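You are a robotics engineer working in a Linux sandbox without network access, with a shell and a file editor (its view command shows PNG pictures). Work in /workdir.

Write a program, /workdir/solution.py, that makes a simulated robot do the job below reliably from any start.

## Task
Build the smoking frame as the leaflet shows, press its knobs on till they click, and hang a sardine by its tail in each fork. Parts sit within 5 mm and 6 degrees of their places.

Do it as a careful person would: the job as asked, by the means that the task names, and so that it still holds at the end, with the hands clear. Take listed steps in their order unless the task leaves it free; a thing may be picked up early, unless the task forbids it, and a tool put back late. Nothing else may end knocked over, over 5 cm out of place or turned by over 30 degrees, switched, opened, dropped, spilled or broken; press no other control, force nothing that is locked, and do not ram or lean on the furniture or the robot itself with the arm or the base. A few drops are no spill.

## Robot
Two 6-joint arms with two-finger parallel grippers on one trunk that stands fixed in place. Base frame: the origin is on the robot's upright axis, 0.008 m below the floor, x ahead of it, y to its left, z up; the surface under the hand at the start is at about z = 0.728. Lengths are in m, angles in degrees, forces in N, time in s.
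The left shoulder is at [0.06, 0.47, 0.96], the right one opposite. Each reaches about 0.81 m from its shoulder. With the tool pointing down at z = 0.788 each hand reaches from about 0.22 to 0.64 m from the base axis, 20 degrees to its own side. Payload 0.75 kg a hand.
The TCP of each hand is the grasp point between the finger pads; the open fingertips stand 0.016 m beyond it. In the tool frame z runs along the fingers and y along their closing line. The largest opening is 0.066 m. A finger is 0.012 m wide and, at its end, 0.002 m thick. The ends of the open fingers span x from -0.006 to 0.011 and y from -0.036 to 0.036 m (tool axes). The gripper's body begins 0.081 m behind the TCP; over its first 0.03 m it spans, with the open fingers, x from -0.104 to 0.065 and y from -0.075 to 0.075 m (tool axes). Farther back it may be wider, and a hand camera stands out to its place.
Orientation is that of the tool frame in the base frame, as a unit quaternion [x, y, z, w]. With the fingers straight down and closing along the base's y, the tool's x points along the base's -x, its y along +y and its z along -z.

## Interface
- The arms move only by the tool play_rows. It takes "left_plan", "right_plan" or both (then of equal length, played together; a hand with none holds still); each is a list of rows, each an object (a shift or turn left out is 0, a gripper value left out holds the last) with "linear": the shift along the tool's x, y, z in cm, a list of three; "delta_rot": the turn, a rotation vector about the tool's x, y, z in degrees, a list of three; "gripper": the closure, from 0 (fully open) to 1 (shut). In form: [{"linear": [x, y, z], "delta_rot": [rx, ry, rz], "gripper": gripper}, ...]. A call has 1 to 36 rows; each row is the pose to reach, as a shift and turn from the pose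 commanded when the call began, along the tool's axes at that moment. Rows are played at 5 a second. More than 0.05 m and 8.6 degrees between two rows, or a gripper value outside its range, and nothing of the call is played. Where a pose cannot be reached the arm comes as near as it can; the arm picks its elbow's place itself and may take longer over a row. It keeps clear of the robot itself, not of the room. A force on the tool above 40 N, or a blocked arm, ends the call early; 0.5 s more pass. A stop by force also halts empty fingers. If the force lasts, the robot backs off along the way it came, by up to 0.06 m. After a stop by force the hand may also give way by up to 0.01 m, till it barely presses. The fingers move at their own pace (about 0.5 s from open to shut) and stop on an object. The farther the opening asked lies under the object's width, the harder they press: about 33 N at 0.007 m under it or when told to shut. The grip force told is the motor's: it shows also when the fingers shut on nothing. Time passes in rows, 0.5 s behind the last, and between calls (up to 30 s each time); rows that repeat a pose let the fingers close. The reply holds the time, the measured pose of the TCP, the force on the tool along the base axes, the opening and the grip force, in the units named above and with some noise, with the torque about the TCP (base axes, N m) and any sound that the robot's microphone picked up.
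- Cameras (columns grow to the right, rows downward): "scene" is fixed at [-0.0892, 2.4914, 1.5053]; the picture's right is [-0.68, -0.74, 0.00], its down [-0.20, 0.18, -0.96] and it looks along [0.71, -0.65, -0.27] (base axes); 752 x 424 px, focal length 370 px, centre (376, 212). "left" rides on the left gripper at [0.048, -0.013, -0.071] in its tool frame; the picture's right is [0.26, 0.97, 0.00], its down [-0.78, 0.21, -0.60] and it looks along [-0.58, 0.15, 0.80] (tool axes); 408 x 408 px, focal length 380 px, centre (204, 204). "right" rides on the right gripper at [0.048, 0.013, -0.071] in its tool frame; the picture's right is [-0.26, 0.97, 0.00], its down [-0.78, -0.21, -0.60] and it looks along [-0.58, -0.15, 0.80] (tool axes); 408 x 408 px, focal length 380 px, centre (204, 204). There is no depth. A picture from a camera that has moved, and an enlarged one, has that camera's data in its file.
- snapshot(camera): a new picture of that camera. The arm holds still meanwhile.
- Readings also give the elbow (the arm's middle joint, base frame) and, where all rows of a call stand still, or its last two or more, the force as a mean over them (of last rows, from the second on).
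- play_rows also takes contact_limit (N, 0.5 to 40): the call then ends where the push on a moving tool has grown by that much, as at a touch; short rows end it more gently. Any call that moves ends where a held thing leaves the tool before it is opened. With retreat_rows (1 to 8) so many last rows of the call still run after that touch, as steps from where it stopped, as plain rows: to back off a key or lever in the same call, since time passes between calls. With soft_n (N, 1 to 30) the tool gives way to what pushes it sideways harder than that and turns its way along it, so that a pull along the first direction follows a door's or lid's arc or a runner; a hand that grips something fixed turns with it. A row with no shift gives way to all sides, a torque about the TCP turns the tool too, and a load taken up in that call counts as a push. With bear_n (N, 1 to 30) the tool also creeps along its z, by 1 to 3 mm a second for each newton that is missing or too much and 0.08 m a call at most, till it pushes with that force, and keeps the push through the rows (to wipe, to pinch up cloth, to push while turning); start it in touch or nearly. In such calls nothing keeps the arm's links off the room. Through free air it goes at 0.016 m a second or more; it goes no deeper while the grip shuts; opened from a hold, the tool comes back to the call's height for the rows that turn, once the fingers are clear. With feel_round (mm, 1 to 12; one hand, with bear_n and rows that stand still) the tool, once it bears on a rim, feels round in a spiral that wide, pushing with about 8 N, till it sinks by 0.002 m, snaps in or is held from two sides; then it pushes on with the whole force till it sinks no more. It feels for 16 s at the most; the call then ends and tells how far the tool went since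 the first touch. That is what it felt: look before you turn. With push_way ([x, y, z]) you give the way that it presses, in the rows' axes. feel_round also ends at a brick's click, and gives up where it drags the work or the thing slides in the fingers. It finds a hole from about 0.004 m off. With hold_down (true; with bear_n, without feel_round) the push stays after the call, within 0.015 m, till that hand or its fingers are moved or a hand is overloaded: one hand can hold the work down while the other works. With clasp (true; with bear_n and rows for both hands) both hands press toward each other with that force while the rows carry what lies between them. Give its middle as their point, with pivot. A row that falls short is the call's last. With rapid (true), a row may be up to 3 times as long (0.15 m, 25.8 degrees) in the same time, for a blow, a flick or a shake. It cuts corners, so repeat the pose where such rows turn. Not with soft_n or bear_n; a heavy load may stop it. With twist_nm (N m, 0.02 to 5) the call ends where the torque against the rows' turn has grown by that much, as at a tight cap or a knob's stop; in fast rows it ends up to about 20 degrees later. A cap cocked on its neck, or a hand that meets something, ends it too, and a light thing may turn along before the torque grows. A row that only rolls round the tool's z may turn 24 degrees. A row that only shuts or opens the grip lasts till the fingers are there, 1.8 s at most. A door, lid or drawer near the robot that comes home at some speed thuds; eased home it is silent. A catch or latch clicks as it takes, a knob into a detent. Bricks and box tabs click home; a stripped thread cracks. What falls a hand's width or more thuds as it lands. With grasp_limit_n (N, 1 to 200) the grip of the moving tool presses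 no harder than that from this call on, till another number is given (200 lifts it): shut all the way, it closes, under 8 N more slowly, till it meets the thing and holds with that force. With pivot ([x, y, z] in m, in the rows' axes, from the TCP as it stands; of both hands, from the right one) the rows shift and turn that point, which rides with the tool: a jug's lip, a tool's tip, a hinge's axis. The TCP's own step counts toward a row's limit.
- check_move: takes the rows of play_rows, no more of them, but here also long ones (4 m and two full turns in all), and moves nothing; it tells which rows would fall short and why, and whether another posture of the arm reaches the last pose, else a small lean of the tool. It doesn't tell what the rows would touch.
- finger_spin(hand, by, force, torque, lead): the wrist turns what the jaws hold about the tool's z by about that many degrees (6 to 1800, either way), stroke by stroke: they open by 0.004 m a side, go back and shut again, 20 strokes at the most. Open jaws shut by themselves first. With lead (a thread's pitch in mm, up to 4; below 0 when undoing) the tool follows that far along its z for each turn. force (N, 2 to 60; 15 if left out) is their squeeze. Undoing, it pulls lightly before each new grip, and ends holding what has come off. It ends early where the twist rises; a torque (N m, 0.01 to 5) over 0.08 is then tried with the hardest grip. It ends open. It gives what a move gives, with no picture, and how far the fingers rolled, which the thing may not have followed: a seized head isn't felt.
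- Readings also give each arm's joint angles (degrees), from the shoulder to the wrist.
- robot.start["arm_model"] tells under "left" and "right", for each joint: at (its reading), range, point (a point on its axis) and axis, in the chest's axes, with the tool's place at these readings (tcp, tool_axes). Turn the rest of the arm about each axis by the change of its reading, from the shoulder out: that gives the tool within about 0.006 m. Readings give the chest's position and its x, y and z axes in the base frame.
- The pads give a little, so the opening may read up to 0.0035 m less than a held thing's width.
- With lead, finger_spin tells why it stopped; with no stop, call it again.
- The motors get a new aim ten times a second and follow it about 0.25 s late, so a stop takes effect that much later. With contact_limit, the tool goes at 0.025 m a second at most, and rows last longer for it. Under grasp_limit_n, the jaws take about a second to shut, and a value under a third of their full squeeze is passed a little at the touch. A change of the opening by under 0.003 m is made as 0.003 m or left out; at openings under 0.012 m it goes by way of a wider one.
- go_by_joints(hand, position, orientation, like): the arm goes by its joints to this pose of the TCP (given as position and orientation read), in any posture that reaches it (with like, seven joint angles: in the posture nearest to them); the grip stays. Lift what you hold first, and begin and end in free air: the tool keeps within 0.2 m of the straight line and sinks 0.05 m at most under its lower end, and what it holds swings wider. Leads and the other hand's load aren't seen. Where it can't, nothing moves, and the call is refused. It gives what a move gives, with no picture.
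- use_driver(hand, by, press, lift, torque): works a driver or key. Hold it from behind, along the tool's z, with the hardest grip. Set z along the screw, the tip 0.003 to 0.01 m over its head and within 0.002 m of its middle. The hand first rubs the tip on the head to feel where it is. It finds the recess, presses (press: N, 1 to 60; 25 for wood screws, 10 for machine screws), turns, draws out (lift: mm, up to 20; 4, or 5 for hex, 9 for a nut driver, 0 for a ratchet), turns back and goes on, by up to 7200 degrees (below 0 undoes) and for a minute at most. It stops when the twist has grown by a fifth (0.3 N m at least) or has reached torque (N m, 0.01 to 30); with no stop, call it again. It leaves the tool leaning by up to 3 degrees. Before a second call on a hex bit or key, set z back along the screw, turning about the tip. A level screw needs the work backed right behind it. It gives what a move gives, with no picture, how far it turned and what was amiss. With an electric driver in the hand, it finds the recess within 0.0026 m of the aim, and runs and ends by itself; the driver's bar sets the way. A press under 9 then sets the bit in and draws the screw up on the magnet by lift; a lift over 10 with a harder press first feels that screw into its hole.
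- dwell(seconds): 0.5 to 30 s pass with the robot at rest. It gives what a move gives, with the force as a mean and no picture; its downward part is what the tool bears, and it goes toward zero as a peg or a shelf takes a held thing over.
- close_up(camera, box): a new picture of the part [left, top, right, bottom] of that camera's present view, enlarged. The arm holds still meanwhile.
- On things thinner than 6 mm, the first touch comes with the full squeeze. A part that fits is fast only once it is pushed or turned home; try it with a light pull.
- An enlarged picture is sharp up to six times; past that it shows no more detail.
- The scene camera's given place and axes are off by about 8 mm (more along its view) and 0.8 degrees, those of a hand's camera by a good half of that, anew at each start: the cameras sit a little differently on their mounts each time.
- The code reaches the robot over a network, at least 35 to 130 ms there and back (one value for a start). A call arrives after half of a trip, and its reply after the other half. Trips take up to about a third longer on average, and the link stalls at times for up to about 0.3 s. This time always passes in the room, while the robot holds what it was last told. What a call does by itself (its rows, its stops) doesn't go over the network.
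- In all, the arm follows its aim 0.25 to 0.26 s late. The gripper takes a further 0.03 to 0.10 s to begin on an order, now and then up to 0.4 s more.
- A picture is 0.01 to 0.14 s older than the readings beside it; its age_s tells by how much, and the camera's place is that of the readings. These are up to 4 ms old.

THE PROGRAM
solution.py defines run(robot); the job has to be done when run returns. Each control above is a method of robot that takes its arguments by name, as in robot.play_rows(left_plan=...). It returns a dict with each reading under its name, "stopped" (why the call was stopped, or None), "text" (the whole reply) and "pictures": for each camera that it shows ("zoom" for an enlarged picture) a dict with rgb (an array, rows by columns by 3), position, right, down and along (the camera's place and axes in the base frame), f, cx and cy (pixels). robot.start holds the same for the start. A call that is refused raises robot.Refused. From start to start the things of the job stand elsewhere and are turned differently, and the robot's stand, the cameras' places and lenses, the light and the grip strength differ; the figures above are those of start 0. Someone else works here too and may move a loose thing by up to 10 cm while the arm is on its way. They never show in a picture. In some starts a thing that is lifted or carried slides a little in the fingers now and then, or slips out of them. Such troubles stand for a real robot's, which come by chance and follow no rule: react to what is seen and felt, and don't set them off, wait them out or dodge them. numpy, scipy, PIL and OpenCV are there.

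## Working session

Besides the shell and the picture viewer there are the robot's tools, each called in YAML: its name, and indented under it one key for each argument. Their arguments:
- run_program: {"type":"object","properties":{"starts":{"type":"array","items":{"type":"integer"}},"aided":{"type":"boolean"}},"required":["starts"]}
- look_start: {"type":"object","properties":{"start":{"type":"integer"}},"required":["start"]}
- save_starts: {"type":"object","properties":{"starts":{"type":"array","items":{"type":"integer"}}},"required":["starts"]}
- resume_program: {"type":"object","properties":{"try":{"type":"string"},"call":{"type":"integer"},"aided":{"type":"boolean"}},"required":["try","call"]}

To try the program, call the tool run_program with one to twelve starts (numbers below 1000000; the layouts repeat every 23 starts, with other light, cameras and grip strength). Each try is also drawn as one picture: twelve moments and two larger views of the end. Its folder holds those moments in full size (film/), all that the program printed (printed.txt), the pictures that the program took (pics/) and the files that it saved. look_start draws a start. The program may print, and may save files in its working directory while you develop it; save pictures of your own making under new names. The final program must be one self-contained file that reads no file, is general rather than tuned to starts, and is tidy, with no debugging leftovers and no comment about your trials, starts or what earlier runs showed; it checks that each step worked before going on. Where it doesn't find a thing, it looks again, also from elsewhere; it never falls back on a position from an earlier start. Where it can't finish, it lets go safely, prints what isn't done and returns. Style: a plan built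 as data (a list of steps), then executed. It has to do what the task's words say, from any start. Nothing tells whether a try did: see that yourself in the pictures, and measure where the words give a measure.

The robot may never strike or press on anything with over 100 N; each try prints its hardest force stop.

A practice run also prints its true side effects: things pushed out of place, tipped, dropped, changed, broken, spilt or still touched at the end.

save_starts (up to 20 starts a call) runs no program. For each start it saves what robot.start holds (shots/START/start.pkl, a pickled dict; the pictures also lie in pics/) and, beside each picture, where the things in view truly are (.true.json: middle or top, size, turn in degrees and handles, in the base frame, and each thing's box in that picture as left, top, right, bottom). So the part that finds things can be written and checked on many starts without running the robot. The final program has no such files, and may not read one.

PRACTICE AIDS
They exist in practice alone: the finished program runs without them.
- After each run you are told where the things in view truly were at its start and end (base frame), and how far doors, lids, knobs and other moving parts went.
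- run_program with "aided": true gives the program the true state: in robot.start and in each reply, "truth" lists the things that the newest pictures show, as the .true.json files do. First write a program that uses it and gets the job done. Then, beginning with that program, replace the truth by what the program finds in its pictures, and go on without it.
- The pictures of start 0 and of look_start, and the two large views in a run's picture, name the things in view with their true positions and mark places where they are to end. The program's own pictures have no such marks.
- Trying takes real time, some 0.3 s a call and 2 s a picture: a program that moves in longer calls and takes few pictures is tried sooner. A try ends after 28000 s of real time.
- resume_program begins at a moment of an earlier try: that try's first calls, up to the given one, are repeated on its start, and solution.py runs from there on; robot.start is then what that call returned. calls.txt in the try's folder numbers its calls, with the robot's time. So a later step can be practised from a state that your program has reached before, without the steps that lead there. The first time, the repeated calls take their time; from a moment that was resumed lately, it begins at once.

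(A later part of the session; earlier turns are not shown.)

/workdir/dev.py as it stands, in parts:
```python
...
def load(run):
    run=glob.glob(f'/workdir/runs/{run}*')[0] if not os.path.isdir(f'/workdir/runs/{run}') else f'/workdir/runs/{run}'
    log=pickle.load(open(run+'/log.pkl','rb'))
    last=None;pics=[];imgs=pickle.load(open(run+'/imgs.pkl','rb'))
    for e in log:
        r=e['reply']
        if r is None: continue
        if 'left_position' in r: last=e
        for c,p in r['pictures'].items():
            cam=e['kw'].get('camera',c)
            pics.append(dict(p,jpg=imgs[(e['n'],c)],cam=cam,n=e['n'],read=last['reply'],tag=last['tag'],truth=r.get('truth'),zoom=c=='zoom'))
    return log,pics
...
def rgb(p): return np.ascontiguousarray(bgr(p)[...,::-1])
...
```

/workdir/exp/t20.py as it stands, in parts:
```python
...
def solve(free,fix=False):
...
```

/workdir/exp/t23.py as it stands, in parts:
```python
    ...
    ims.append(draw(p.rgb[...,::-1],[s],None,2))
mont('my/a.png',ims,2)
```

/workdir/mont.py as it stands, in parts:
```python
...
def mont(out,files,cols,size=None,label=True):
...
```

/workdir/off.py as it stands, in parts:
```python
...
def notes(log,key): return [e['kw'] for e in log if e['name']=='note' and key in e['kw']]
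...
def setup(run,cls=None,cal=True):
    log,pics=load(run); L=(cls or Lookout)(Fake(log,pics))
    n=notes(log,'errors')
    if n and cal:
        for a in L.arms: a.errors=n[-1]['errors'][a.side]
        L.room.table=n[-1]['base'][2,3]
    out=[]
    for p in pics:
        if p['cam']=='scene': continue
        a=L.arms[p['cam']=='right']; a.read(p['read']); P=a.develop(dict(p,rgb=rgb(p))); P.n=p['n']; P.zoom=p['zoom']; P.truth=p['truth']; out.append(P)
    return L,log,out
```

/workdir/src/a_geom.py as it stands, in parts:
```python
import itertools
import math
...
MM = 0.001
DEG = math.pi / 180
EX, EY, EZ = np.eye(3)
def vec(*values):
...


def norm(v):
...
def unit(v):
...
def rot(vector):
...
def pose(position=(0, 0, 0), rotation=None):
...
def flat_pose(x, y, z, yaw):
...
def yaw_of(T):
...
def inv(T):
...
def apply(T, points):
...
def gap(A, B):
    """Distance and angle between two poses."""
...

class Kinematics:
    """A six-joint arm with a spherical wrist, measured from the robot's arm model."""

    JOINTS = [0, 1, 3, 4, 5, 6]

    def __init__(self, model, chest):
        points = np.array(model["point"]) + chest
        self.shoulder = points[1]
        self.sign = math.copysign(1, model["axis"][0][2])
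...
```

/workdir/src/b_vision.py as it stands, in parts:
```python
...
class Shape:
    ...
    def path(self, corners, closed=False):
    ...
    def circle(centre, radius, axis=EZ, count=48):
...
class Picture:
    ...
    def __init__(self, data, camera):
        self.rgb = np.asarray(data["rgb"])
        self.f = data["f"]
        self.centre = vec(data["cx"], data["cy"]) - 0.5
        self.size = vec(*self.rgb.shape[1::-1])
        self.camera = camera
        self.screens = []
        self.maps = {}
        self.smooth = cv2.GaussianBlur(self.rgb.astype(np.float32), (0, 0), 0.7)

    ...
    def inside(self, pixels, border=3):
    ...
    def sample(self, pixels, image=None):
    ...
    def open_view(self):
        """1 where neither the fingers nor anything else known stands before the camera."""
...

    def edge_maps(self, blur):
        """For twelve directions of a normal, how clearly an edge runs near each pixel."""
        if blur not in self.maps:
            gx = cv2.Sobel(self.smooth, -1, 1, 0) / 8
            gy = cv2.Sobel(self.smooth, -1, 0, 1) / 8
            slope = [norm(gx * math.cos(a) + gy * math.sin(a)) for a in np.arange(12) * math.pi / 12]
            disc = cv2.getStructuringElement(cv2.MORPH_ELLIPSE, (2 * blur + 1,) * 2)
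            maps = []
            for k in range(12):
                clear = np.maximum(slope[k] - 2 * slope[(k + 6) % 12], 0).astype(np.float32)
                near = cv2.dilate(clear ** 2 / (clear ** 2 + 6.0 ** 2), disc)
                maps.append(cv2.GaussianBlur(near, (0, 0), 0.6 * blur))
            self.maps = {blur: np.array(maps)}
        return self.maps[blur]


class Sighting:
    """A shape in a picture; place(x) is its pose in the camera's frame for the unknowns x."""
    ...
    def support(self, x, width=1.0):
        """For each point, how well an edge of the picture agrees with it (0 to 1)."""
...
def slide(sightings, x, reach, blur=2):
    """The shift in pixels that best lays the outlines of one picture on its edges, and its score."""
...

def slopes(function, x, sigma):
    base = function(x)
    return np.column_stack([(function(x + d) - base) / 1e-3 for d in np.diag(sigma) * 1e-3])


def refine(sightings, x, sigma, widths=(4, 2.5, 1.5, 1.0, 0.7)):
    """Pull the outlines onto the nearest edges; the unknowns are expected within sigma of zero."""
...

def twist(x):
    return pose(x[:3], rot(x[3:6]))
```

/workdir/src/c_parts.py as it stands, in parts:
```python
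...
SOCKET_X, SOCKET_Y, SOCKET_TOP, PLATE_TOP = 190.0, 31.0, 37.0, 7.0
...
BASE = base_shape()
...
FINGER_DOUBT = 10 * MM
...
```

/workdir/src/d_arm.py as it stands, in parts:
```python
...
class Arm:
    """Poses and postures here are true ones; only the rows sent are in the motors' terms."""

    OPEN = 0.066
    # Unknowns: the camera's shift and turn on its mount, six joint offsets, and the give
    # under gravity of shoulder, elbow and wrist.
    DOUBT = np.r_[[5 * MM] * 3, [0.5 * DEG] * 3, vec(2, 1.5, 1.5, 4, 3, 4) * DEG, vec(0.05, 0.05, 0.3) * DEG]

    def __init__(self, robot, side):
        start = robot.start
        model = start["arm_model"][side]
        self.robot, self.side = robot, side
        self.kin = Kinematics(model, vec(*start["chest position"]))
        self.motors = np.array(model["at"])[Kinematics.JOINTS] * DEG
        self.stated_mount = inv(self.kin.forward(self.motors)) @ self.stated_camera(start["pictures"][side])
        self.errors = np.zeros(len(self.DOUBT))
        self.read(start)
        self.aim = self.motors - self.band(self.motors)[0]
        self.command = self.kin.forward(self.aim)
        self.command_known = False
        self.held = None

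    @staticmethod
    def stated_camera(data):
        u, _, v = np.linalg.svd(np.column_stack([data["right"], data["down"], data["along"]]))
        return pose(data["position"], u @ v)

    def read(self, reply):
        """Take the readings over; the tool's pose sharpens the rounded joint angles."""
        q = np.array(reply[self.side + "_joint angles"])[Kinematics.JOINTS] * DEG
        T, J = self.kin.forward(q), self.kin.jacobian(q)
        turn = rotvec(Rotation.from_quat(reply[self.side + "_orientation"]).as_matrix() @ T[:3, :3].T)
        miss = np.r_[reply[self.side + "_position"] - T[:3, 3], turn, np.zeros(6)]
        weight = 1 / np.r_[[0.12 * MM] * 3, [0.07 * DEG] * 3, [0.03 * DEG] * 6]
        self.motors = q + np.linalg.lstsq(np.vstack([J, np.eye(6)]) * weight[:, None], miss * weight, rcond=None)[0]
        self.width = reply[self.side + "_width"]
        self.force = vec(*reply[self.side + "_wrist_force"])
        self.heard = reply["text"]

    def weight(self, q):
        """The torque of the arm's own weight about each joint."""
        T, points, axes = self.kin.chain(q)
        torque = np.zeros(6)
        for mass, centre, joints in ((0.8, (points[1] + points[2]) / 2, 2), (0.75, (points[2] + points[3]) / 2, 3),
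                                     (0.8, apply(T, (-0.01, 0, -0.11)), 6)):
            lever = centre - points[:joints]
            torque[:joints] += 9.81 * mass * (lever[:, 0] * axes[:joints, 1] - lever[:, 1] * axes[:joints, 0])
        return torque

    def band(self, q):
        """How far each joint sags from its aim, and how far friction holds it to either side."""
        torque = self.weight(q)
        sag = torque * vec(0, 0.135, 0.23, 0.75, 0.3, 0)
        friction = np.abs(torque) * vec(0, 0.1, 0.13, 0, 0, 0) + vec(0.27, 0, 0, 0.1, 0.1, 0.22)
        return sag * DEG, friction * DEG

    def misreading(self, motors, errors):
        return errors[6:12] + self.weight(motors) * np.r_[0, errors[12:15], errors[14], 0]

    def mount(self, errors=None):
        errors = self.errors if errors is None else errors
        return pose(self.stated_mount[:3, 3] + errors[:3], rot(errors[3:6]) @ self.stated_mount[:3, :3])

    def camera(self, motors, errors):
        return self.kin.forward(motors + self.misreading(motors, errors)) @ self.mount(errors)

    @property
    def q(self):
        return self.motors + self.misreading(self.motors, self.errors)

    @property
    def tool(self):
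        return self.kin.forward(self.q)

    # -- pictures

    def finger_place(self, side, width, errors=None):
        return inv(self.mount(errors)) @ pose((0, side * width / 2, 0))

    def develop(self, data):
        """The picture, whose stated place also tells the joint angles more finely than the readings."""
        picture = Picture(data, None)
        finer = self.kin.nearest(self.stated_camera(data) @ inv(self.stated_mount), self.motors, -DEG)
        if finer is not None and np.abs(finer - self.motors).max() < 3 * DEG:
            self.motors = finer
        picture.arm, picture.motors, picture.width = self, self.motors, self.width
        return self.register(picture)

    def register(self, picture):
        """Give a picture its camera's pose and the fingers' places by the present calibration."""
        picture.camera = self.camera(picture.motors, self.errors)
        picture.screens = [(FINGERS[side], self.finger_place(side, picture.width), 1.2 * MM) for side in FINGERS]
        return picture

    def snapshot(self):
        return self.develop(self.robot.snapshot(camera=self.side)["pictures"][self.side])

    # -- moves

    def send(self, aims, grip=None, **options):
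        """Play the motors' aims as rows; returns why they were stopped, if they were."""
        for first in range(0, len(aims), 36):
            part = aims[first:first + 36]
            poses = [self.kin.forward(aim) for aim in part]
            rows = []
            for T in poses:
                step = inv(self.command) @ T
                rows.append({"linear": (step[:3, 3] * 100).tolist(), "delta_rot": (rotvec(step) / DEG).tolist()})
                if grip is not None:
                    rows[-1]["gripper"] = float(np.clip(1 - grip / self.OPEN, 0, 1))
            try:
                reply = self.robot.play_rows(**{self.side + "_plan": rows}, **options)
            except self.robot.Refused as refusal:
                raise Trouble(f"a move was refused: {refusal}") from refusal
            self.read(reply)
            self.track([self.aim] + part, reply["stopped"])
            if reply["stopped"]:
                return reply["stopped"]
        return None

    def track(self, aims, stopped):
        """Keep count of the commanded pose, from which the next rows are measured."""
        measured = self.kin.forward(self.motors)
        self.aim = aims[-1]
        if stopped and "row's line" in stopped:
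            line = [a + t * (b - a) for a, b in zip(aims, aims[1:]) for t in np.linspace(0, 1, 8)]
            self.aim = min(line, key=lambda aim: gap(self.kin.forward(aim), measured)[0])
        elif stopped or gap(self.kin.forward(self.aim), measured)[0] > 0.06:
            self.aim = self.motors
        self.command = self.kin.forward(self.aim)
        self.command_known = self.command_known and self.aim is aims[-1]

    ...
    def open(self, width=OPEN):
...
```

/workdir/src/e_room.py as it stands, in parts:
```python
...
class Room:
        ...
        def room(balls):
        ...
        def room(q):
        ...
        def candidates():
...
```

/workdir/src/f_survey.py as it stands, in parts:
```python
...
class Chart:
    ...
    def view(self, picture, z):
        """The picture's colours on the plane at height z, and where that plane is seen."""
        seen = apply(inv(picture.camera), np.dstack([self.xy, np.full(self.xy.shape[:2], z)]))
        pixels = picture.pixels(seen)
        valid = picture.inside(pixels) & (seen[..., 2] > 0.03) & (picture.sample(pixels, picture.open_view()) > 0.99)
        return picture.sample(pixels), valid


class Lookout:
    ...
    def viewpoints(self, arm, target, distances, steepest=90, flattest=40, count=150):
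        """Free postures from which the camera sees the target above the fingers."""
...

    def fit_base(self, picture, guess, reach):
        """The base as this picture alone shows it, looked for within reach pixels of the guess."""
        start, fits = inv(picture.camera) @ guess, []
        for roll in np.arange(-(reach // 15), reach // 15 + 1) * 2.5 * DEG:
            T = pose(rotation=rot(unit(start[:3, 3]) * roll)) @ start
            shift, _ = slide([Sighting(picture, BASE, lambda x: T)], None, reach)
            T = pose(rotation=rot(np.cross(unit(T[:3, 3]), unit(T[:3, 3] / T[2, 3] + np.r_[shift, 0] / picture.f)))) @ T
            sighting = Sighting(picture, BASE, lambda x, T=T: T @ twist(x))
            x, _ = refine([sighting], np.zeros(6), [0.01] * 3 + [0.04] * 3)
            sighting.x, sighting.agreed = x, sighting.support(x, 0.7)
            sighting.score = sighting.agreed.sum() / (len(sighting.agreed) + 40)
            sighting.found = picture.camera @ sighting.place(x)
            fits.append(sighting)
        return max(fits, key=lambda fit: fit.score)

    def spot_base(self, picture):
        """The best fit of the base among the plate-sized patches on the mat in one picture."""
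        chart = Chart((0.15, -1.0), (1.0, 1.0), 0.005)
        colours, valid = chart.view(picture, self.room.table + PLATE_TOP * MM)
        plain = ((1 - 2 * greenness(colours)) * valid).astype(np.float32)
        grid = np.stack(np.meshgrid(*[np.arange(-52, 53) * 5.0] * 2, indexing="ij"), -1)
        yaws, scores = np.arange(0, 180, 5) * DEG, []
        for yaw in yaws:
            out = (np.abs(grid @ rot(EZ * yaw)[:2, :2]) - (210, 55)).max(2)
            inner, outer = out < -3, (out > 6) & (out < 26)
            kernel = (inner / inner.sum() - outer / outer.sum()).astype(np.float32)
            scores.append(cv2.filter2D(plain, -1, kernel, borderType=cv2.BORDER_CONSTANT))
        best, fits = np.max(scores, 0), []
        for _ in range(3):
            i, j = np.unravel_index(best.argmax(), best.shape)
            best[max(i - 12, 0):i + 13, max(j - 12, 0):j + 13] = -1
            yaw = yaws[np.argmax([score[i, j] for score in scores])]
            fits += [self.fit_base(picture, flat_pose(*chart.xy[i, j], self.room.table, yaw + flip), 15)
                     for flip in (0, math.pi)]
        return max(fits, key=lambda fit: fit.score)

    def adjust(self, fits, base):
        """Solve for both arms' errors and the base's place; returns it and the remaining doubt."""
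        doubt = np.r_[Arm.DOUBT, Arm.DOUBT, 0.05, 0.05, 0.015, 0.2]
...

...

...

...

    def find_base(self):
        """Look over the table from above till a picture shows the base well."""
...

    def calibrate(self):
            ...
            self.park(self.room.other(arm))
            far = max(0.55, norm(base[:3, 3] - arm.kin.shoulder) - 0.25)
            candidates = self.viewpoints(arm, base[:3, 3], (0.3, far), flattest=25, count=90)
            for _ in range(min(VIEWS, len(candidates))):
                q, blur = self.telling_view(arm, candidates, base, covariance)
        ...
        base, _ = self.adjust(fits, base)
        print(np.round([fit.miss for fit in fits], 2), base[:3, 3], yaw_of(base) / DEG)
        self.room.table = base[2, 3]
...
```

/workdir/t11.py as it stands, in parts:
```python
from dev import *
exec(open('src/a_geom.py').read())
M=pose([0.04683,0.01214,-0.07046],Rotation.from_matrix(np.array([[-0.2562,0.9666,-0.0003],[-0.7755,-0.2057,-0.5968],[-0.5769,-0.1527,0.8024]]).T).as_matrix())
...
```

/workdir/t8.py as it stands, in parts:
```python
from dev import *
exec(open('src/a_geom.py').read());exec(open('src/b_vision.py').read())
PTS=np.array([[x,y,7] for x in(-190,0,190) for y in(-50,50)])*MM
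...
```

```bash
cd /workdir && python3 - <<'E'
s=open('src/a_geom.py').read()
i=s.index('class Kinematics:')
s=s[:i]+'''def twist(x):
    return pose(x[:3], rot(x[3:6]))


def slopes(function, x, sigma):
    """The change of a function for one sigma of each unknown."""
    base = function(x)
    return np.column_stack([(function(x + d) - base) / 1e-3 for d in np.diag(sigma) * 1e-3])


class Kinematics:
    """A six-joint arm with a spherical wrist, measured from the robot's arm model."""

    JOINTS = [0, 1, 3, 4, 5, 6]

    def __init__(self, model, chest):
        points = np.array(model["point"]) + chest
        self.shoulder, self.stand = points[1], np.eye(3)
        self.sign = math.copysign(1, model["axis"][0][2])
        self.limits = np.array(model["range"])[self.JOINTS] * DEG
        at = np.array(model["at"])[self.JOINTS] * DEG
        upper = rot(-EZ * self.sign * at[0]) @ (points[3] - points[1])
        self.crank = math.atan2(upper[0], upper[2]) - at[1]
        self.upper, self.fore, self.aside = norm(upper), norm(points[5] - points[3]), 0.0
        self.hand = norm(np.array(model["tcp"]) + chest - points[5])

    def altered(self, shift, lean, links):
        """This arm with its shoulder shifted and leant, and its links changed."""
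        arm = copy.copy(self)
        arm.shoulder, arm.stand = self.shoulder + shift, rot((*lean, 0))
        arm.upper, arm.fore, arm.aside = links + (self.upper, self.fore, self.aside)
        return arm

    def chain(self, q):
        """The tool's pose, and a point on and the direction of each joint's axis."""
        s = self.sign
        waist = self.stand @ rot(EZ * s * q[0])
        lean = q[1] + self.crank
        elbow = self.shoulder + waist @ (math.sin(lean) * self.upper, self.aside, math.cos(lean) * self.upper)
        fore = waist @ rot(EY * (q[1] + q[2])) @ rot(EZ * s * q[3])
        wrist = elbow + fore[:, 2] * self.fore
        tool = fore @ rot(EY * q[4]) @ rot(EZ * s * q[5])
        points = np.array([self.shoulder, self.shoulder, elbow, wrist, wrist, wrist])
        axes = np.array([s * waist[:, 2], waist[:, 1], waist[:, 1], s * fore[:, 2], fore[:, 1], s * tool[:, 2]])
        return pose(wrist + tool[:, 2] * self.hand, tool), points, axes

    def forward(self, q):
        return self.chain(q)[0]

    def jacobian(self, q):
        T, points, axes = self.chain(q)
        return np.hstack([np.cross(axes, T[:3, 3] - points), axes]).T

    def solutions(self, T, margin=4 * DEG):
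        """The postures that reach the pose with this margin to every joint's end."""
        w = (T[:3, 3] - T[:3, 2] * self.hand - self.shoulder) @ self.stand
        out = math.sqrt(max(w[0] ** 2 + w[1] ** 2 - self.aside ** 2, 0))
        bend = (out ** 2 + w[2] ** 2 - self.upper ** 2 - self.fore ** 2) / (2 * self.upper * self.fore)
        if abs(bend) > math.cos(10 * DEG + 2 * margin):
            return []
        bend = math.acos(bend)
        waist = math.atan2(w[1], w[0]) - math.atan2(self.aside, out)
        lean = math.atan2(out, w[2]) - math.atan2(self.fore * math.sin(bend), self.upper + self.fore * math.cos(bend))
        R = (self.stand @ rot(EZ * waist) @ rot(EY * (lean + bend))).T @ T[:3, :3]
        found = []
        for flip in (1, -1):
            q = vec(self.sign * waist, lean - self.crank, bend + self.crank,
                    self.sign * math.atan2(flip * R[1, 2], flip * R[0, 2]),
                    flip * math.acos(min(1.0, max(-1.0, R[2, 2]))),
                    self.sign * math.atan2(flip * R[2, 1], -flip * R[2, 0]))
            if self.slack(q) >= margin:
                found.append(q)
        return found

    def nearest(self, T, like, margin=4 * DEG):
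        return min(self.solutions(T, margin), key=lambda q: np.abs(q - like).sum(), default=None)

    def slack(self, q):
        return min((q - self.limits[:, 0]).min(), (self.limits[:, 1] - q).min())
'''
s=s.replace('import itertools','import copy\nimport itertools')
open('src/a_geom.py','w').write(s)

s=open('src/b_vision.py').read()
s=s.replace('''def slopes(function, x, sigma):
    base = function(x)
    return np.column_stack([(function(x + d) - base) / 1e-3 for d in np.diag(sigma) * 1e-3])


''','').replace('''

def twist(x):
    return pose(x[:3], rot(x[3:6]))
''','')
open('src/b_vision.py','w').write(s)

s=open('src/d_arm.py').read()
a=s.index('    # Unknowns:');b=s.index('    def __init__(self, robot, side)')
s=s[:a]+'''    # The arm's unknown errors, each with the size to be expected of it.
    DOUBT = np.r_[
        [4 * MM] * 3, [0.5 * DEG] * 3,        # 0: the camera's shift and turn on its mount
        vec(2, 1.5, 1.5, 4, 3, 4) * DEG,      # 6: the joints' offsets
        vec(0.05, 0.05, 0.2, 0.2) * DEG,      # 12: how the four loaded joints give under a torque
        vec(0.15, 0.04, 0.04, 0.04) * DEG,    # 16: their play
        [4 * MM] * 3, [0.4 * DEG] * 2,        # 20: the shoulder's shift and lean
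        [1 * MM] * 3]                         # 25: the links' lengths and sideways offset

'''+s[b:]
s=s.replace('self.kin = Kinematics(model, vec(*start["chest position"]))','self.kin = self.nominal = Kinematics(model, vec(*start["chest position"]))')
s=s.replace('inv(self.kin.forward(self.motors)) @ self.stated','inv(self.nominal.forward(self.motors)) @ self.stated')
s=s.replace('self.command = self.kin.forward(self.aim)','self.command = self.nominal.forward(self.aim)')
s=s.replace('T, J = self.kin.forward(q), self.kin.jacobian(q)','T, J = self.nominal.forward(q), self.nominal.jacobian(q)')
s=s.replace('T, points, axes = self.kin.chain(q)\n        torque','T, points, axes = self.nominal.chain(q)\n        torque')
s=s.replace('finer = self.kin.nearest(self.stated_camera(data) @ inv(self.stated_mount), self.motors, -DEG)','finer = self.nominal.nearest(self.stated_camera(data) @ inv(self.stated_mount), self.motors, -4 * DEG)')
s=s.replace('poses = [self.kin.forward(aim) for aim in part]','poses = [self.nominal.forward(aim) for aim in part]')
s=s.replace('measured = self.kin.forward(self.motors)','measured = self.nominal.forward(self.motors)')
s=s.replace('gap(self.kin.forward(aim), measured)','gap(self.nominal.forward(aim), measured)').replace('gap(self.kin.forward(self.aim), measured)','gap(self.nominal.forward(self.aim), measured)')
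a=s.index('    def misreading');b=s.index('    def mount')
s=s[:a]+'''    def misreading(self, motors, errors):
        torque = self.weight(motors)[1:5]
        return errors[6:12] + np.r_[0, errors[12:16] * torque + errors[16:20] * np.tanh(torque / 0.05), 0]

    def body(self, errors):
        return self.nominal.altered(errors[20:23], errors[23:25], errors[25:28])

    def learn(self, errors):
        self.errors, self.kin = errors, self.body(errors)

'''+s[b:]
s=s.replace('return self.kin.forward(motors + self.misreading(motors, errors)) @ self.mount(errors)','return self.body(errors).forward(motors + self.misreading(motors, errors)) @ self.mount(errors)')
open('src/d_arm.py','w').write(s)

s=open('src/f_survey.py').read()
a=s.index('    def fit_base');b=s.index('    def spot_base')
s=s[:a]+'''    def fit_base(self, picture, guess, reach):
        """The base as this picture alone shows it, looked for within reach pixels of the guess."""
        start, fits = inv(picture.camera) @ guess, []
        for roll in np.arange(-(reach // 15), reach // 15 + 1) * 2.5 * DEG:
            T = pose(rotation=rot(unit(start[:3, 3]) * roll)) @ start
            shift, _ = slide([Sighting(picture, BASE, lambda x: T)], None, reach)
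            T = pose(rotation=picture.swing(T[:3, 3], shift)) @ T
            fit = Sighting(picture, BASE, lambda x, T=T: T @ twist(x))
            fit.x, _ = refine([fit], np.zeros(6), np.repeat((0.01, 0.04), 3) * min(1, reach / 20),
                              (4, 2.5, 1.5, 1.0, 0.7)[2 * (reach < 6):])
            fit.agreed = fit.support(fit.x, 0.7)
            fit.score = fit.agreed.sum() / (len(fit.agreed) + 40)
            fit.found = picture.camera @ fit.place(fit.x)
            fits.append(fit)
        return max(fits, key=lambda fit: fit.score)

'''+s[b:]
a=s.index('    def adjust');b=s.index('    def find_base')
s=s[:a]+'''    @staticmethod
    def discord(fit):
        """A function that tells, in six sigmas, how far errors and a base's place are from a fit."""
        p, use = fit.picture, np.flatnonzero(fit.agreed > 0.4)[::2]
        T = fit.place(fit.x)
        lands = p.pixels(apply(T, fit.points[use]))

        def misses(S):
            return ((p.pixels(apply(S, fit.points[use])) - lands) * fit.normal[use]).sum(1)
        ways, rates, _ = np.linalg.svd(slopes(lambda x: misses(twist(x) @ T), np.zeros(6), JITTER), full_matrices=False)
        weights = (ways / np.hypot(rates, 1.0)).T
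        return lambda x: weights @ misses(inv(p.arm.camera(p.motors, x[:-4])) @ flat_pose(*x[-4:]))

    def unknowns(self, arm):
        """Where the arm's errors and the base's place stand among all unknowns."""
        n = len(Arm.DOUBT)
        return np.r_[np.arange(n) + n * self.arms.index(arm), np.arange(4) + 2 * n]

    def adjust(self, fits, base):
        """Solve for both arms' errors and the base's place; returns it and the remaining doubt."""
        doubt = np.r_[Arm.DOUBT, Arm.DOUBT, 0.05, 0.05, 0.015, 0.2]
        guess = np.r_[np.zeros(len(doubt) - 4), base[:2, 3], self.room.table, yaw_of(base)]
        x = np.r_[self.arms[0].errors, self.arms[1].errors, base[:3, 3], yaw_of(base)]
        tips = np.array([(4, 33, 15), (4, -33, 15)]) * MM
        terms = [(fit.picture.arm, self.discord(fit)) for fit in fits]
        terms += [(arm, lambda x, arm=arm: (apply(arm.mount(x) @ inv(arm.seen_mount), tips) - tips).ravel() / FINGER_DOUBT)
                  for arm in self.arms]
        for _ in range(6):
            rates = [slopes(term, x[self.unknowns(arm)], doubt[self.unknowns(arm)]) for arm, term in terms]
            misses = [term(x[self.unknowns(arm)]) for arm, term in terms]
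            step = None
            for _ in range(6):
                H, g = np.eye(len(x)), (guess - x) / doubt
                for (arm, _), J, miss in zip(terms, rates, misses):
                    index = self.unknowns(arm)
                    trust = 1 if step is None else 1 / (1 + np.mean((miss + J @ step[index]) ** 2) / 4)
                    H[np.ix_(index, index)] += trust * J.T @ J
                    g[index] -= trust * J.T @ miss
                step = np.linalg.solve(H, g)
            x = x + step * doubt
            if np.abs(step).max() < 0.3:
                break
        self.misses = [np.sqrt(np.mean(term(x[self.unknowns(arm)]) ** 2)) for arm, term in terms]  # DEBUG
        for arm in self.arms:
            arm.learn(x[self.unknowns(arm)][:-4])
        for picture in self.album:
            picture.arm.register(picture)
        return flat_pose(*x[-4:]), np.linalg.inv(H) * np.outer(doubt, doubt)

    def telling_view(self, arm, candidates, base, covariance):
        """The candidate posture whose picture of the base is least foreseeable, and by how many pixels."""
        index = self.unknowns(arm)
        spread = np.linalg.cholesky(covariance[np.ix_(index, index)])
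        x, zero = np.r_[arm.errors, base[:3, 3], yaw_of(base)], np.zeros(len(index))
        lens, rated = next(p for p in self.album if p.arm is arm), []
        for k in self.rng.permutation(len(candidates))[:40]:
            q = candidates[k]

            def pixels(y):
                e = x + spread @ y
                return lens.pixels(apply(inv(arm.camera(q - x[6:12], e[:-4])) @ flat_pose(*e[-4:]), BASE_MARKS)).ravel()
            J = slopes(pixels, zero, zero + 1)
            blur = math.sqrt(np.mean(np.sum(J ** 2, 1)))
            gain = np.linalg.slogdet(np.eye(len(J)) + J @ J.T / 0.4 ** 2)[1]
            rated.append((gain - 0.4 * np.abs(q - arm.q).max(), k, blur))
        _, k, blur = max(rated)
        return candidates.pop(k), blur

'''+s[b:]
s=s.replace('''            candidates = self.viewpoints(arm, base[:3, 3], (0.3, far), flattest=25, count=90)
''','''            candidates = self.viewpoints(arm, base[:3, 3], (0.3, far), flattest=20, count=300)
            lens = next(p for p in self.album if p.arm is arm)
            candidates.sort(key=lambda q: -min(6, lens.shows(apply(inv(arm.kin.forward(q) @ arm.mount()) @ base, BASE_MARKS)).sum()))
            del candidates[120:]
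''').replace("far = max(0.55,","far = max(0.6,").replace("np.round([fit.miss for fit in fits], 2)","np.round(self.misses, 1)")
s=s.replace('''        pixels = picture.pixels(seen)
        valid = picture.inside(pixels) & (seen[..., 2] > 0.03) & (picture.sample(pixels, picture.open_view()) > 0.99)
        return picture.sample(pixels), valid''','''        return picture.sample(picture.pixels(seen)), picture.shows(seen)''')
open('src/f_survey.py','w').write(s)

s=open('src/b_vision.py').read()
s=s.replace('''    def edge_maps(self, blur):''','''    def shows(self, points):
        """Which points, given in the camera's frame, lie in the open part of the view."""
        if self.opening is None:
            self.opening = self.open_view()
        pixels = self.pixels(points)
        return self.inside(pixels) & (points[..., 2] > 0.03) & (self.sample(pixels, self.opening) > 0.99)

    def swing(self, point, shift):
        """The turn about the camera that moves a point in its frame by so many pixels."""
        return rot(np.cross(unit(point), unit(point / point[2] + np.r_[shift, 0] / self.f)))

    def edge_maps(self, blur):''').replace("self.screens = []\n","self.screens, self.opening = [], None\n")
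open('src/b_vision.py','w').write(s)
s=open('src/d_arm.py').read()
s=s.replace("picture.camera = self.camera(picture.motors, self.errors)","picture.camera, picture.opening = self.camera(picture.motors, self.errors), None")
open('src/d_arm.py','w').write(s)
open('src/c_parts.py','a').write('''JITTER = np.repeat((0.2 * MM, 0.04 * DEG), 3)
BASE_MARKS = np.array([(x, y, PLATE_TOP) for x in (-210, 210) for y in (-55, 55)]
                      + [(x, SOCKET_Y, SOCKET_TOP) for x in (-SOCKET_X, 0, SOCKET_X)]) * MM
''')
s=open('off.py').read()
s=s.replace("for a in L.arms: a.errors=n[-1]['errors'][a.side]","""for a in L.arms:
            e=n[-1]['errors'][a.side]; a.learn(e if len(e)>15 else np.r_[e,e[14],np.zeros(12)]); a.seen_mount=a.mount()""")
open('off.py','w').write(s)
E
cat > exp/t24.py <<'E'
import sys; sys.path.insert(0,'/workdir')
from off import *
for run in('014_start8','014_start1','014_start7'):
    L,log,P=setup(run); base=notes(log,'base')[0]['base'];L.album=P
    for r in(6,3):
        fits=[L.fit_base(p,base,r) for p in P[2:]]; fits=[f for f in fits if f.score>0.45]
        t=time.time();base,cov=L.adjust(fits,base)
    print(run,len(fits),np.percentile(L.misses,[50,75,90,100]),base[:3,3]*1000,yaw_of(base)/DEG,time.time()-t)
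    sc=np.r_[[MM]*3,[DEG]*17,[MM]*3,[DEG]*2,[MM]*3]
    for a in L.arms: print('  ',' '.join('%.2f'%v for v in a.errors/sc))
    print('  ',' '.join('%.2f'%v for v in np.sqrt(np.diag(cov))[:28]/sc))
    pickle.dump(({a.side:a.errors for a in L.arms},base),open(f'my/cal_{run}.pkl','wb'))
E
python3 exp/t24.py
```

```text
014_start8 108 [0.569 0.829 1.222 3.203] [574.401 -51.356 721.024] -87.77383060515048 0.8454082012176514
   -1.98 -6.07 -1.51 0.40 0.47 0.11 0.24 -0.20 -0.13 -1.53 -0.45 -1.75 0.01 -0.00 -0.01 0.01 -0.00 -0.00 0.01 -0.00 -0.57 1.43 0.04 0.13 0.46 -0.12 0.09 0.09
   1.71 2.02 -3.59 0.41 0.24 -0.01 -2.03 0.78 0.10 6.54 -1.48 0.88 -0.03 -0.06 -0.17 -0.13 0.02 0.00 0.02 -0.00 0.55 -1.42 -0.03 0.18 -0.44 -1.24 -0.92 1.83
   0.29 0.43 0.68 0.03 0.02 0.49 0.34 0.17 0.07 0.01 0.02 0.50 0.01 0.02 0.07 0.06 0.15 0.04 0.02 0.01 3.94 2.85 2.80 0.04 0.06 0.31 0.38 0.20
014_start1 107 [0.516 0.68  0.995 1.362] [530.838  64.637 714.791] -89.67859094160096 0.8228476047515869
   0.10 -0.79 -2.38 -0.10 0.66 -0.01 0.12 -0.16 0.18 -0.14 1.10 1.18 -0.00 -0.01 0.05 0.00 -0.00 0.00 -0.01 0.00 0.02 -0.69 0.63 0.13 0.33 -0.52 -0.51 -0.14
   2.60 -0.31 -5.10 -0.22 0.60 0.06 0.25 -0.70 0.07 -0.76 1.31 3.14 0.01 -0.00 -0.03 -0.00 -0.01 0.00 0.01 -0.00 -0.03 0.71 -0.37 -0.07 0.71 -0.55 -0.37 0.35
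   0.25 0.45 0.60 0.03 0.02 0.49 0.34 0.16 0.07 0.01 0.02 0.50 0.01 0.02 0.06 0.06 0.15 0.04 0.02 0.01 3.94 2.85 2.80 0.04 0.05 0.33 0.31 0.17
014_start7 106 [0.652 0.871 1.115 1.997] [478.17  -92.016 710.746] -83.80716678444828 0.7863409519195557
   1.22 -3.14 -6.53 -0.17 0.20 -0.02 1.55 -0.30 -0.24 -3.50 -0.99 3.35 0.02 -0.01 -0.07 -0.07 -0.00 -0.00 0.01 0.00 -0.69 -1.70 -0.95 0.29 0.21 -1.34 -0.04 -0.58
   0.00 1.06 -0.74 0.09 -0.30 -0.02 -1.26 -0.75 0.49 2.35 0.71 -0.47 0.02 -0.02 0.07 -0.00 0.33 0.00 0.00 -0.00 0.68 1.70 1.08 0.12 0.31 -0.55 -0.73 0.16
   0.28 0.45 0.62 0.02 0.02 0.49 0.34 0.17 0.07 0.01 0.02 0.50 0.01 0.02 0.07 0.06 0.15 0.04 0.02 0.02 3.94 2.85 2.80 0.05 0.06 0.30 0.36 0.19
```

```bash
cd /workdir && cat > exp/t25.py <<'E'
import sys; sys.path.insert(0,'/workdir')
from off import *
D=[]  # picture, mount, width, arm id
L,log,P=setup('013');E,base=pickle.load(open('my/cal_014_start8.pkl','rb'))
for a in L.arms:a.learn(E[a.side])
F=[p for p in P if not p.zoom][-18:-2]
for p in F:
    if p.width>0.005: D.append((p,p.arm.mount(),p.width,L.arms.index(p.arm)))
Z=[p for p in P if p.zoom];r=L.arms[1];ZD=[]
for k,p in enumerate(Z):
    e=[e for e in log if e['n']<p.n and e['reply'] and 'left_position' in e['reply']][-1];r.read(e['reply']);p.arm.register(p)
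    ZD.append((p,inv(r.tool)@p.camera,r.width,6+k))
for k,run in enumerate(('014_start1','014_start7')):
    L2,_,P2=setup(run);E,_=pickle.load(open(f'my/cal_{run}.pkl','rb'))
    for j,a in enumerate(L2.arms):
        a.learn(E[a.side])
        for p in [p for p in P2 if p.arm is a][5:8]: D.append((p,a.mount(),p.width,2+2*k+j))
D+=ZD
g0=np.r_[6,-4.3,16,0,1,0.1,0.2,0.37,0.43,1.5,np.zeros(6),np.zeros(6)]
def pts(g,w,side,k):
    xf,xb,z,y0,sc,si,sf,sb,so,th=g[:10];y=y0+sc*w*500
    t=np.linspace(1,32,20)[:,None];u=np.linspace(.1,.9,10)[:,None]
    f=vec(xf,y,z);b=vec(xb,y,z)
    es=[(f,vec(sf,si,-1),t),(f+(0,th,0),vec(sf,so,-1),t),(b,vec(-sb,si,-1),t),(f,b-f,u),(f,vec(0,th,0),u[2:8])]
    X=np.vstack([a+d*s for a,d,s in es])*(1,side,1)*MM;V=np.vstack([unit(d)+0*s for a,d,s in es])*(1,side,1)*MM*.1
    T=pose(rotation=rot(EZ*g[10+k]*DEG)) if k<6 else pose(g[16+3*(k-6):19+3*(k-6)]*MM,rot(EZ*g[11]*DEG))
    return apply(T,X),apply(T,X+V)
g=g0.copy()
for reach in(16,10,6,3,2,2):
    M=[]
    for p,C,w,k in D:
        for side in(1,-1):
            A,B=(p.pixels(apply(inv(C),X)) for X in pts(g,w,side,k));n=unit(B-A)[:,::-1]*(1,-1)
            s=np.arange(-reach-1,reach+1.01,.1);c=p.sample(A[:,None]+s[None,:,None]*n[:,None]).mean(2)
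            d=np.abs(c[:,10:]-c[:,:-10]);j=d.argmax(1);ok=(d.max(1)>14)&p.inside(A)&(c.min(1)<60)&(j>0)&(j<d.shape[1]-1)
            M.append((p,C,w,k,side,A+s[5:-5][j][:,None]*n,n,ok))
    def res(g): return np.concatenate([((p.pixels(apply(inv(C),pts(g,w,side,k)[0]))-A)*n).sum(1)[ok] for p,C,w,k,side,A,n,ok in M]+[g[10:]*.3])
    r=optimize.least_squares(res,g,loss='cauchy',f_scale=reach/4);g=r.x;print(reach,np.median(abs(r.fun)).round(2),g)
ims=[]
for i in(0,3,5,7,14,17,20,-2,-1):
    p,C,w,k=D[i];im=cv2.resize(p.rgb[...,::-1],None,fx=1.5,fy=1.5)
    for side in(1,-1):
        for u,v in ((p.pixels(apply(inv(C),pts(g,w,side,k)[0]))+.5)*1.5-.5).round().astype(int): cv2.circle(im,(int(u),int(v)),1,(0,0,255),-1)
    ims.append(im[:450])
mont('my/a.png',ims,3)
E
python3 exp/t25.py
```

```text
16 1.08 [ 8.635 -2.066 16.07  -0.351  1.023  0.105  0.175  0.376  0.49   1.184 -0.571 -0.384  0.047 -0.692 -0.379  0.161 -0.16   4.585 -0.362  3.025 -0.353  0.156]
10 1.01 [ 8.497 -2.144 16.347 -0.321  1.024  0.109  0.19   0.382  0.469  1.164 -0.776 -0.461 -0.043 -0.639 -0.379  0.136  0.027 -1.954 -0.178  3.591 -0.296  0.34 ]
6 0.73 [ 8.299 -2.108 16.545 -0.299  1.024  0.107  0.186  0.379  0.477  1.511 -0.933 -0.474 -0.067 -0.609 -0.337  0.124 -0.033 -4.45  -0.173  5.273 -0.378 -0.056]
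3 0.54 [ 8.192 -2.168 16.721 -0.263  1.024  0.105  0.186  0.375  0.48   1.606 -1.199 -0.47  -0.132 -0.569 -0.288  0.17  -0.018 -1.739 -0.414  8.076 -0.399 -0.073]
2 0.45 [ 8.137 -2.213 16.801 -0.23   1.024  0.102  0.186  0.369  0.478  1.743 -1.34  -0.462 -0.161 -0.593 -0.288  0.192 -0.05  -0.067 -0.528 13.67  -0.392  0.165]
2 0.42 [ 8.126 -2.242 16.828 -0.226  1.024  0.1    0.186  0.364  0.479  1.728 -1.399 -0.461 -0.165 -0.6   -0.287  0.196 -0.104  0.294 -0.578 14.5   -0.331  0.204]
```

View /workdir/my/a.png

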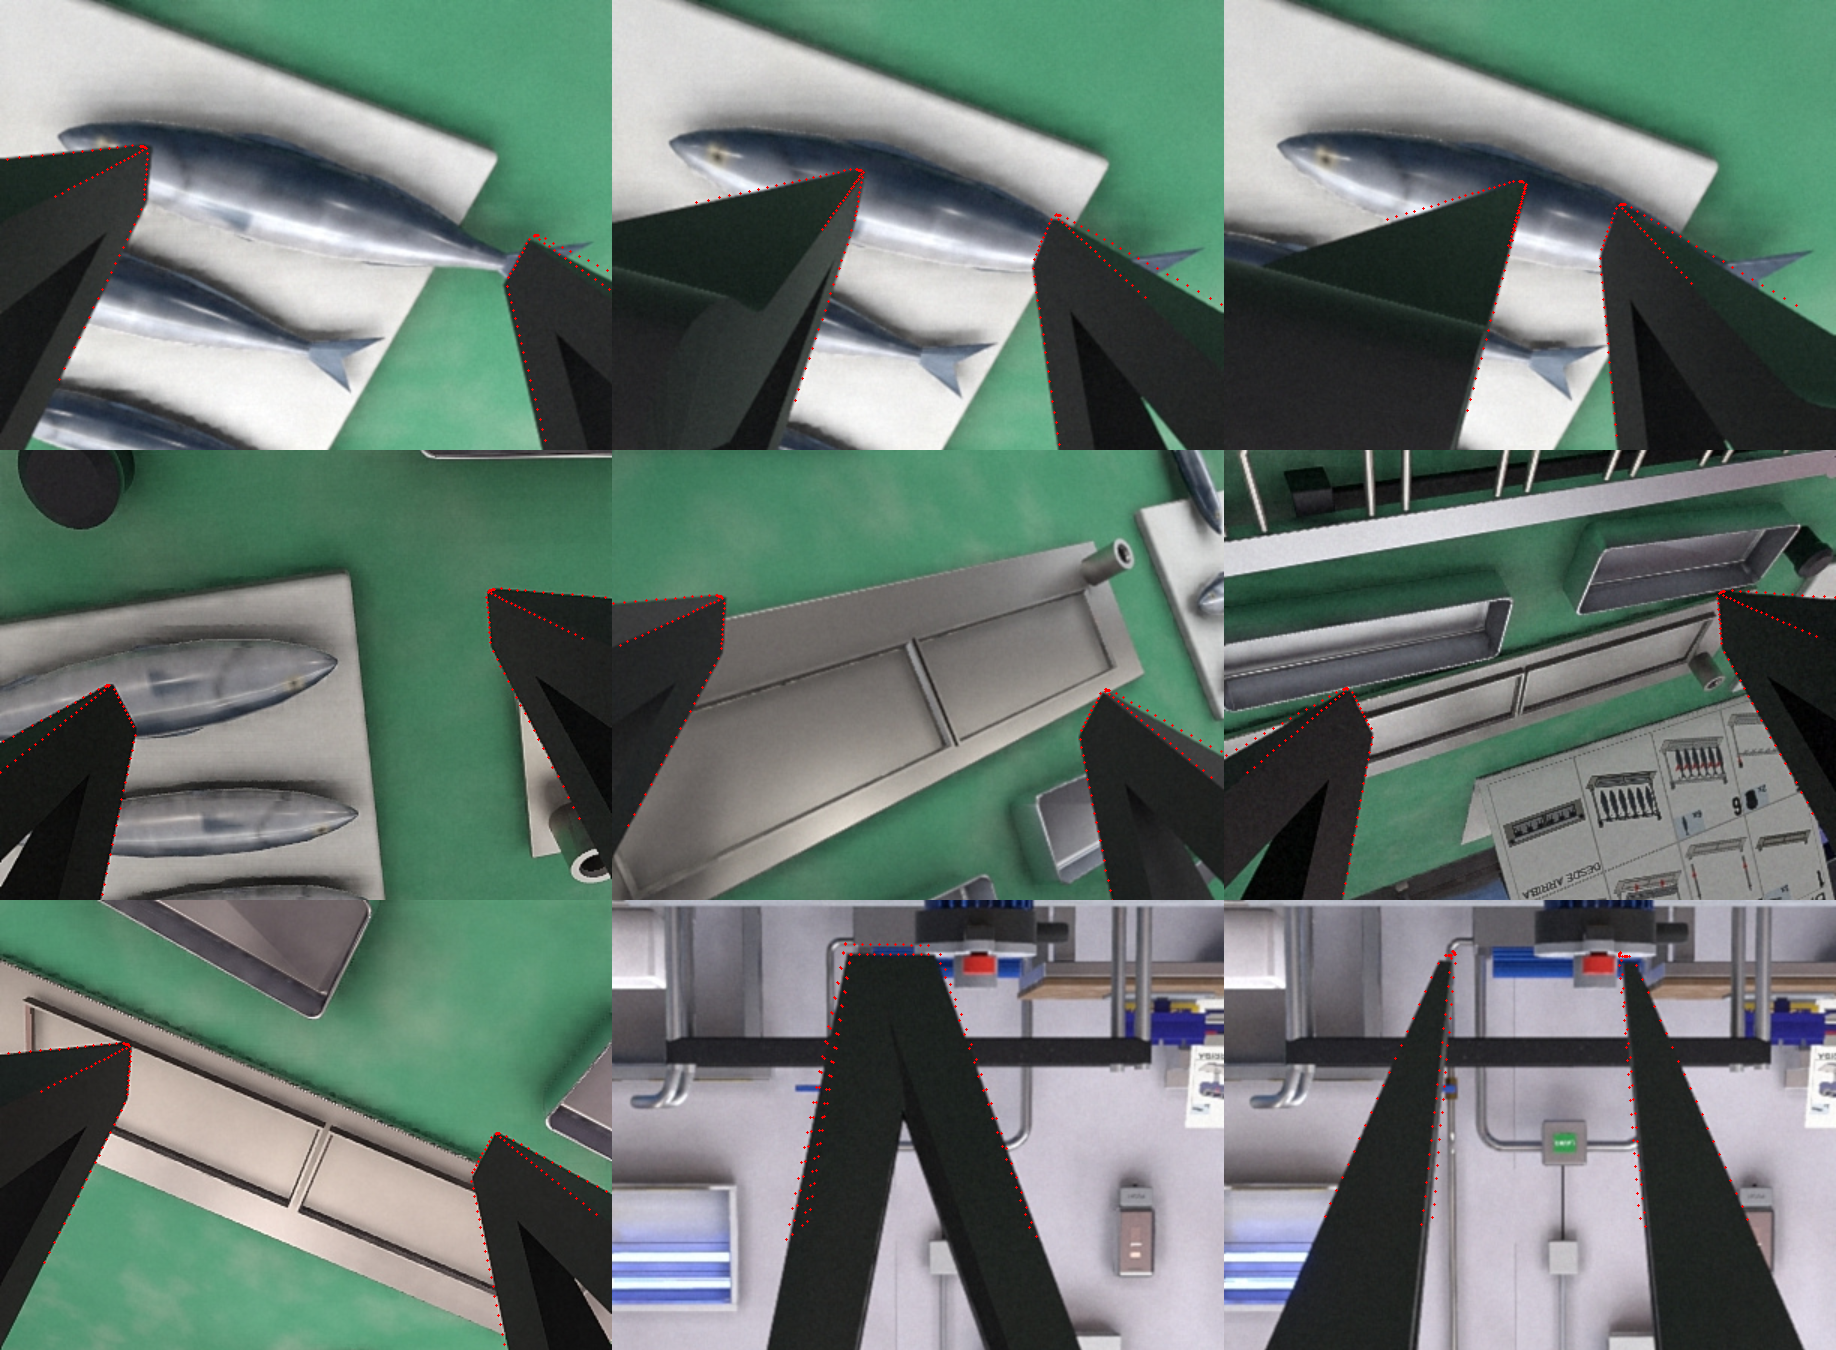

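```bash
cd /workdir && python3 - <<'E'
s=open('exp/t25.py').read()
s=s.replace("np.zeros(6),np.zeros(6)]","np.zeros(6),np.zeros(6),np.zeros(19)]").replace("g0=np.r_[6,-4.3,","g0=np.r_[8.3,-2,")
s=s.replace("g[:10];y=","g[:10];z=16;sc=1;y=")
s=s.replace("T=pose(rotation=rot(EZ*g[10+k]*DEG)) if","T=pose((g[22+3*k:25+3*k]+5*g[40]*vec(-.58,.15*(1-2*(k%2)),.8))*MM,rot(EZ*g[10+k]*DEG)) if")
s=s.replace("[g[10:]*.3]","[g[10:]*.3]*12").replace("round(2),g)","round(2),g if reach==2 else '')")
open('exp/t25.py','w').write(s)
E
python3 exp/t25.py | tail -3
```

```text
2 0.31 [ 8.498e+00 -1.574e+00  1.157e+12  8.456e-03  1.056e+12  8.142e-02  3.248e-01  3.214e-01  8.814e-02 -6.631e-03  4.841e-01 -1.103e+00  9.879e-01 -1.420e+00  6.693e-01 -3.492e-01 -1.735e+00  1.036e-01  3.009e-01
  2.827e-01 -4.570e-01  7.861e-02 -4.674e-01  1.589e-01  6.756e-01  1.688e-01  2.057e-01  3.801e-01  4.892e-03  2.708e-01  2.969e-01  8.539e-02 -5.800e-02 -1.791e-01  4.843e-01  1.995e-01 -3.561e-01  2.850e-01
  2.265e-01 -4.032e-01 -7.583e-02]
```

```bash
cd /workdir && python3 - <<'E'
s=open('exp/t25.py').read()
s=s.replace("[g[10:]*.3]*12","[g[10:]*.3]*12+[(g[2:10]-(16,0,1,.092,.2,.365,.43,1.5))*(1,0,1,3000,3000,3000,3000,100)]")
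s=s.replace("            M.append(","            if k<6: ok[:20]&=abs(C[1,3])>w/2+.002 and C[1,3]*side>0\n            M.append(")
open('exp/t25.py','w').write(s)
E
python3 exp/t25.py | tail -3
```

```text
 -0.002  0.01  -0.255  0.396  0.054 -0.404  0.297  0.304 -0.454 -0.198]
2 0.19 [ 8.09  -1.903 16.    -0.07   1.     0.102  0.19   0.365  0.473  1.501 -0.325 -0.361  0.325 -0.808 -0.18   0.257 -0.46  -0.046  0.275  0.302 -0.429  0.232 -0.633  0.167  0.801  0.089  0.218  0.366 -0.085  0.161  0.108
  0.01   0.01  -0.261  0.409  0.056 -0.406  0.296  0.309 -0.42  -0.198]
```

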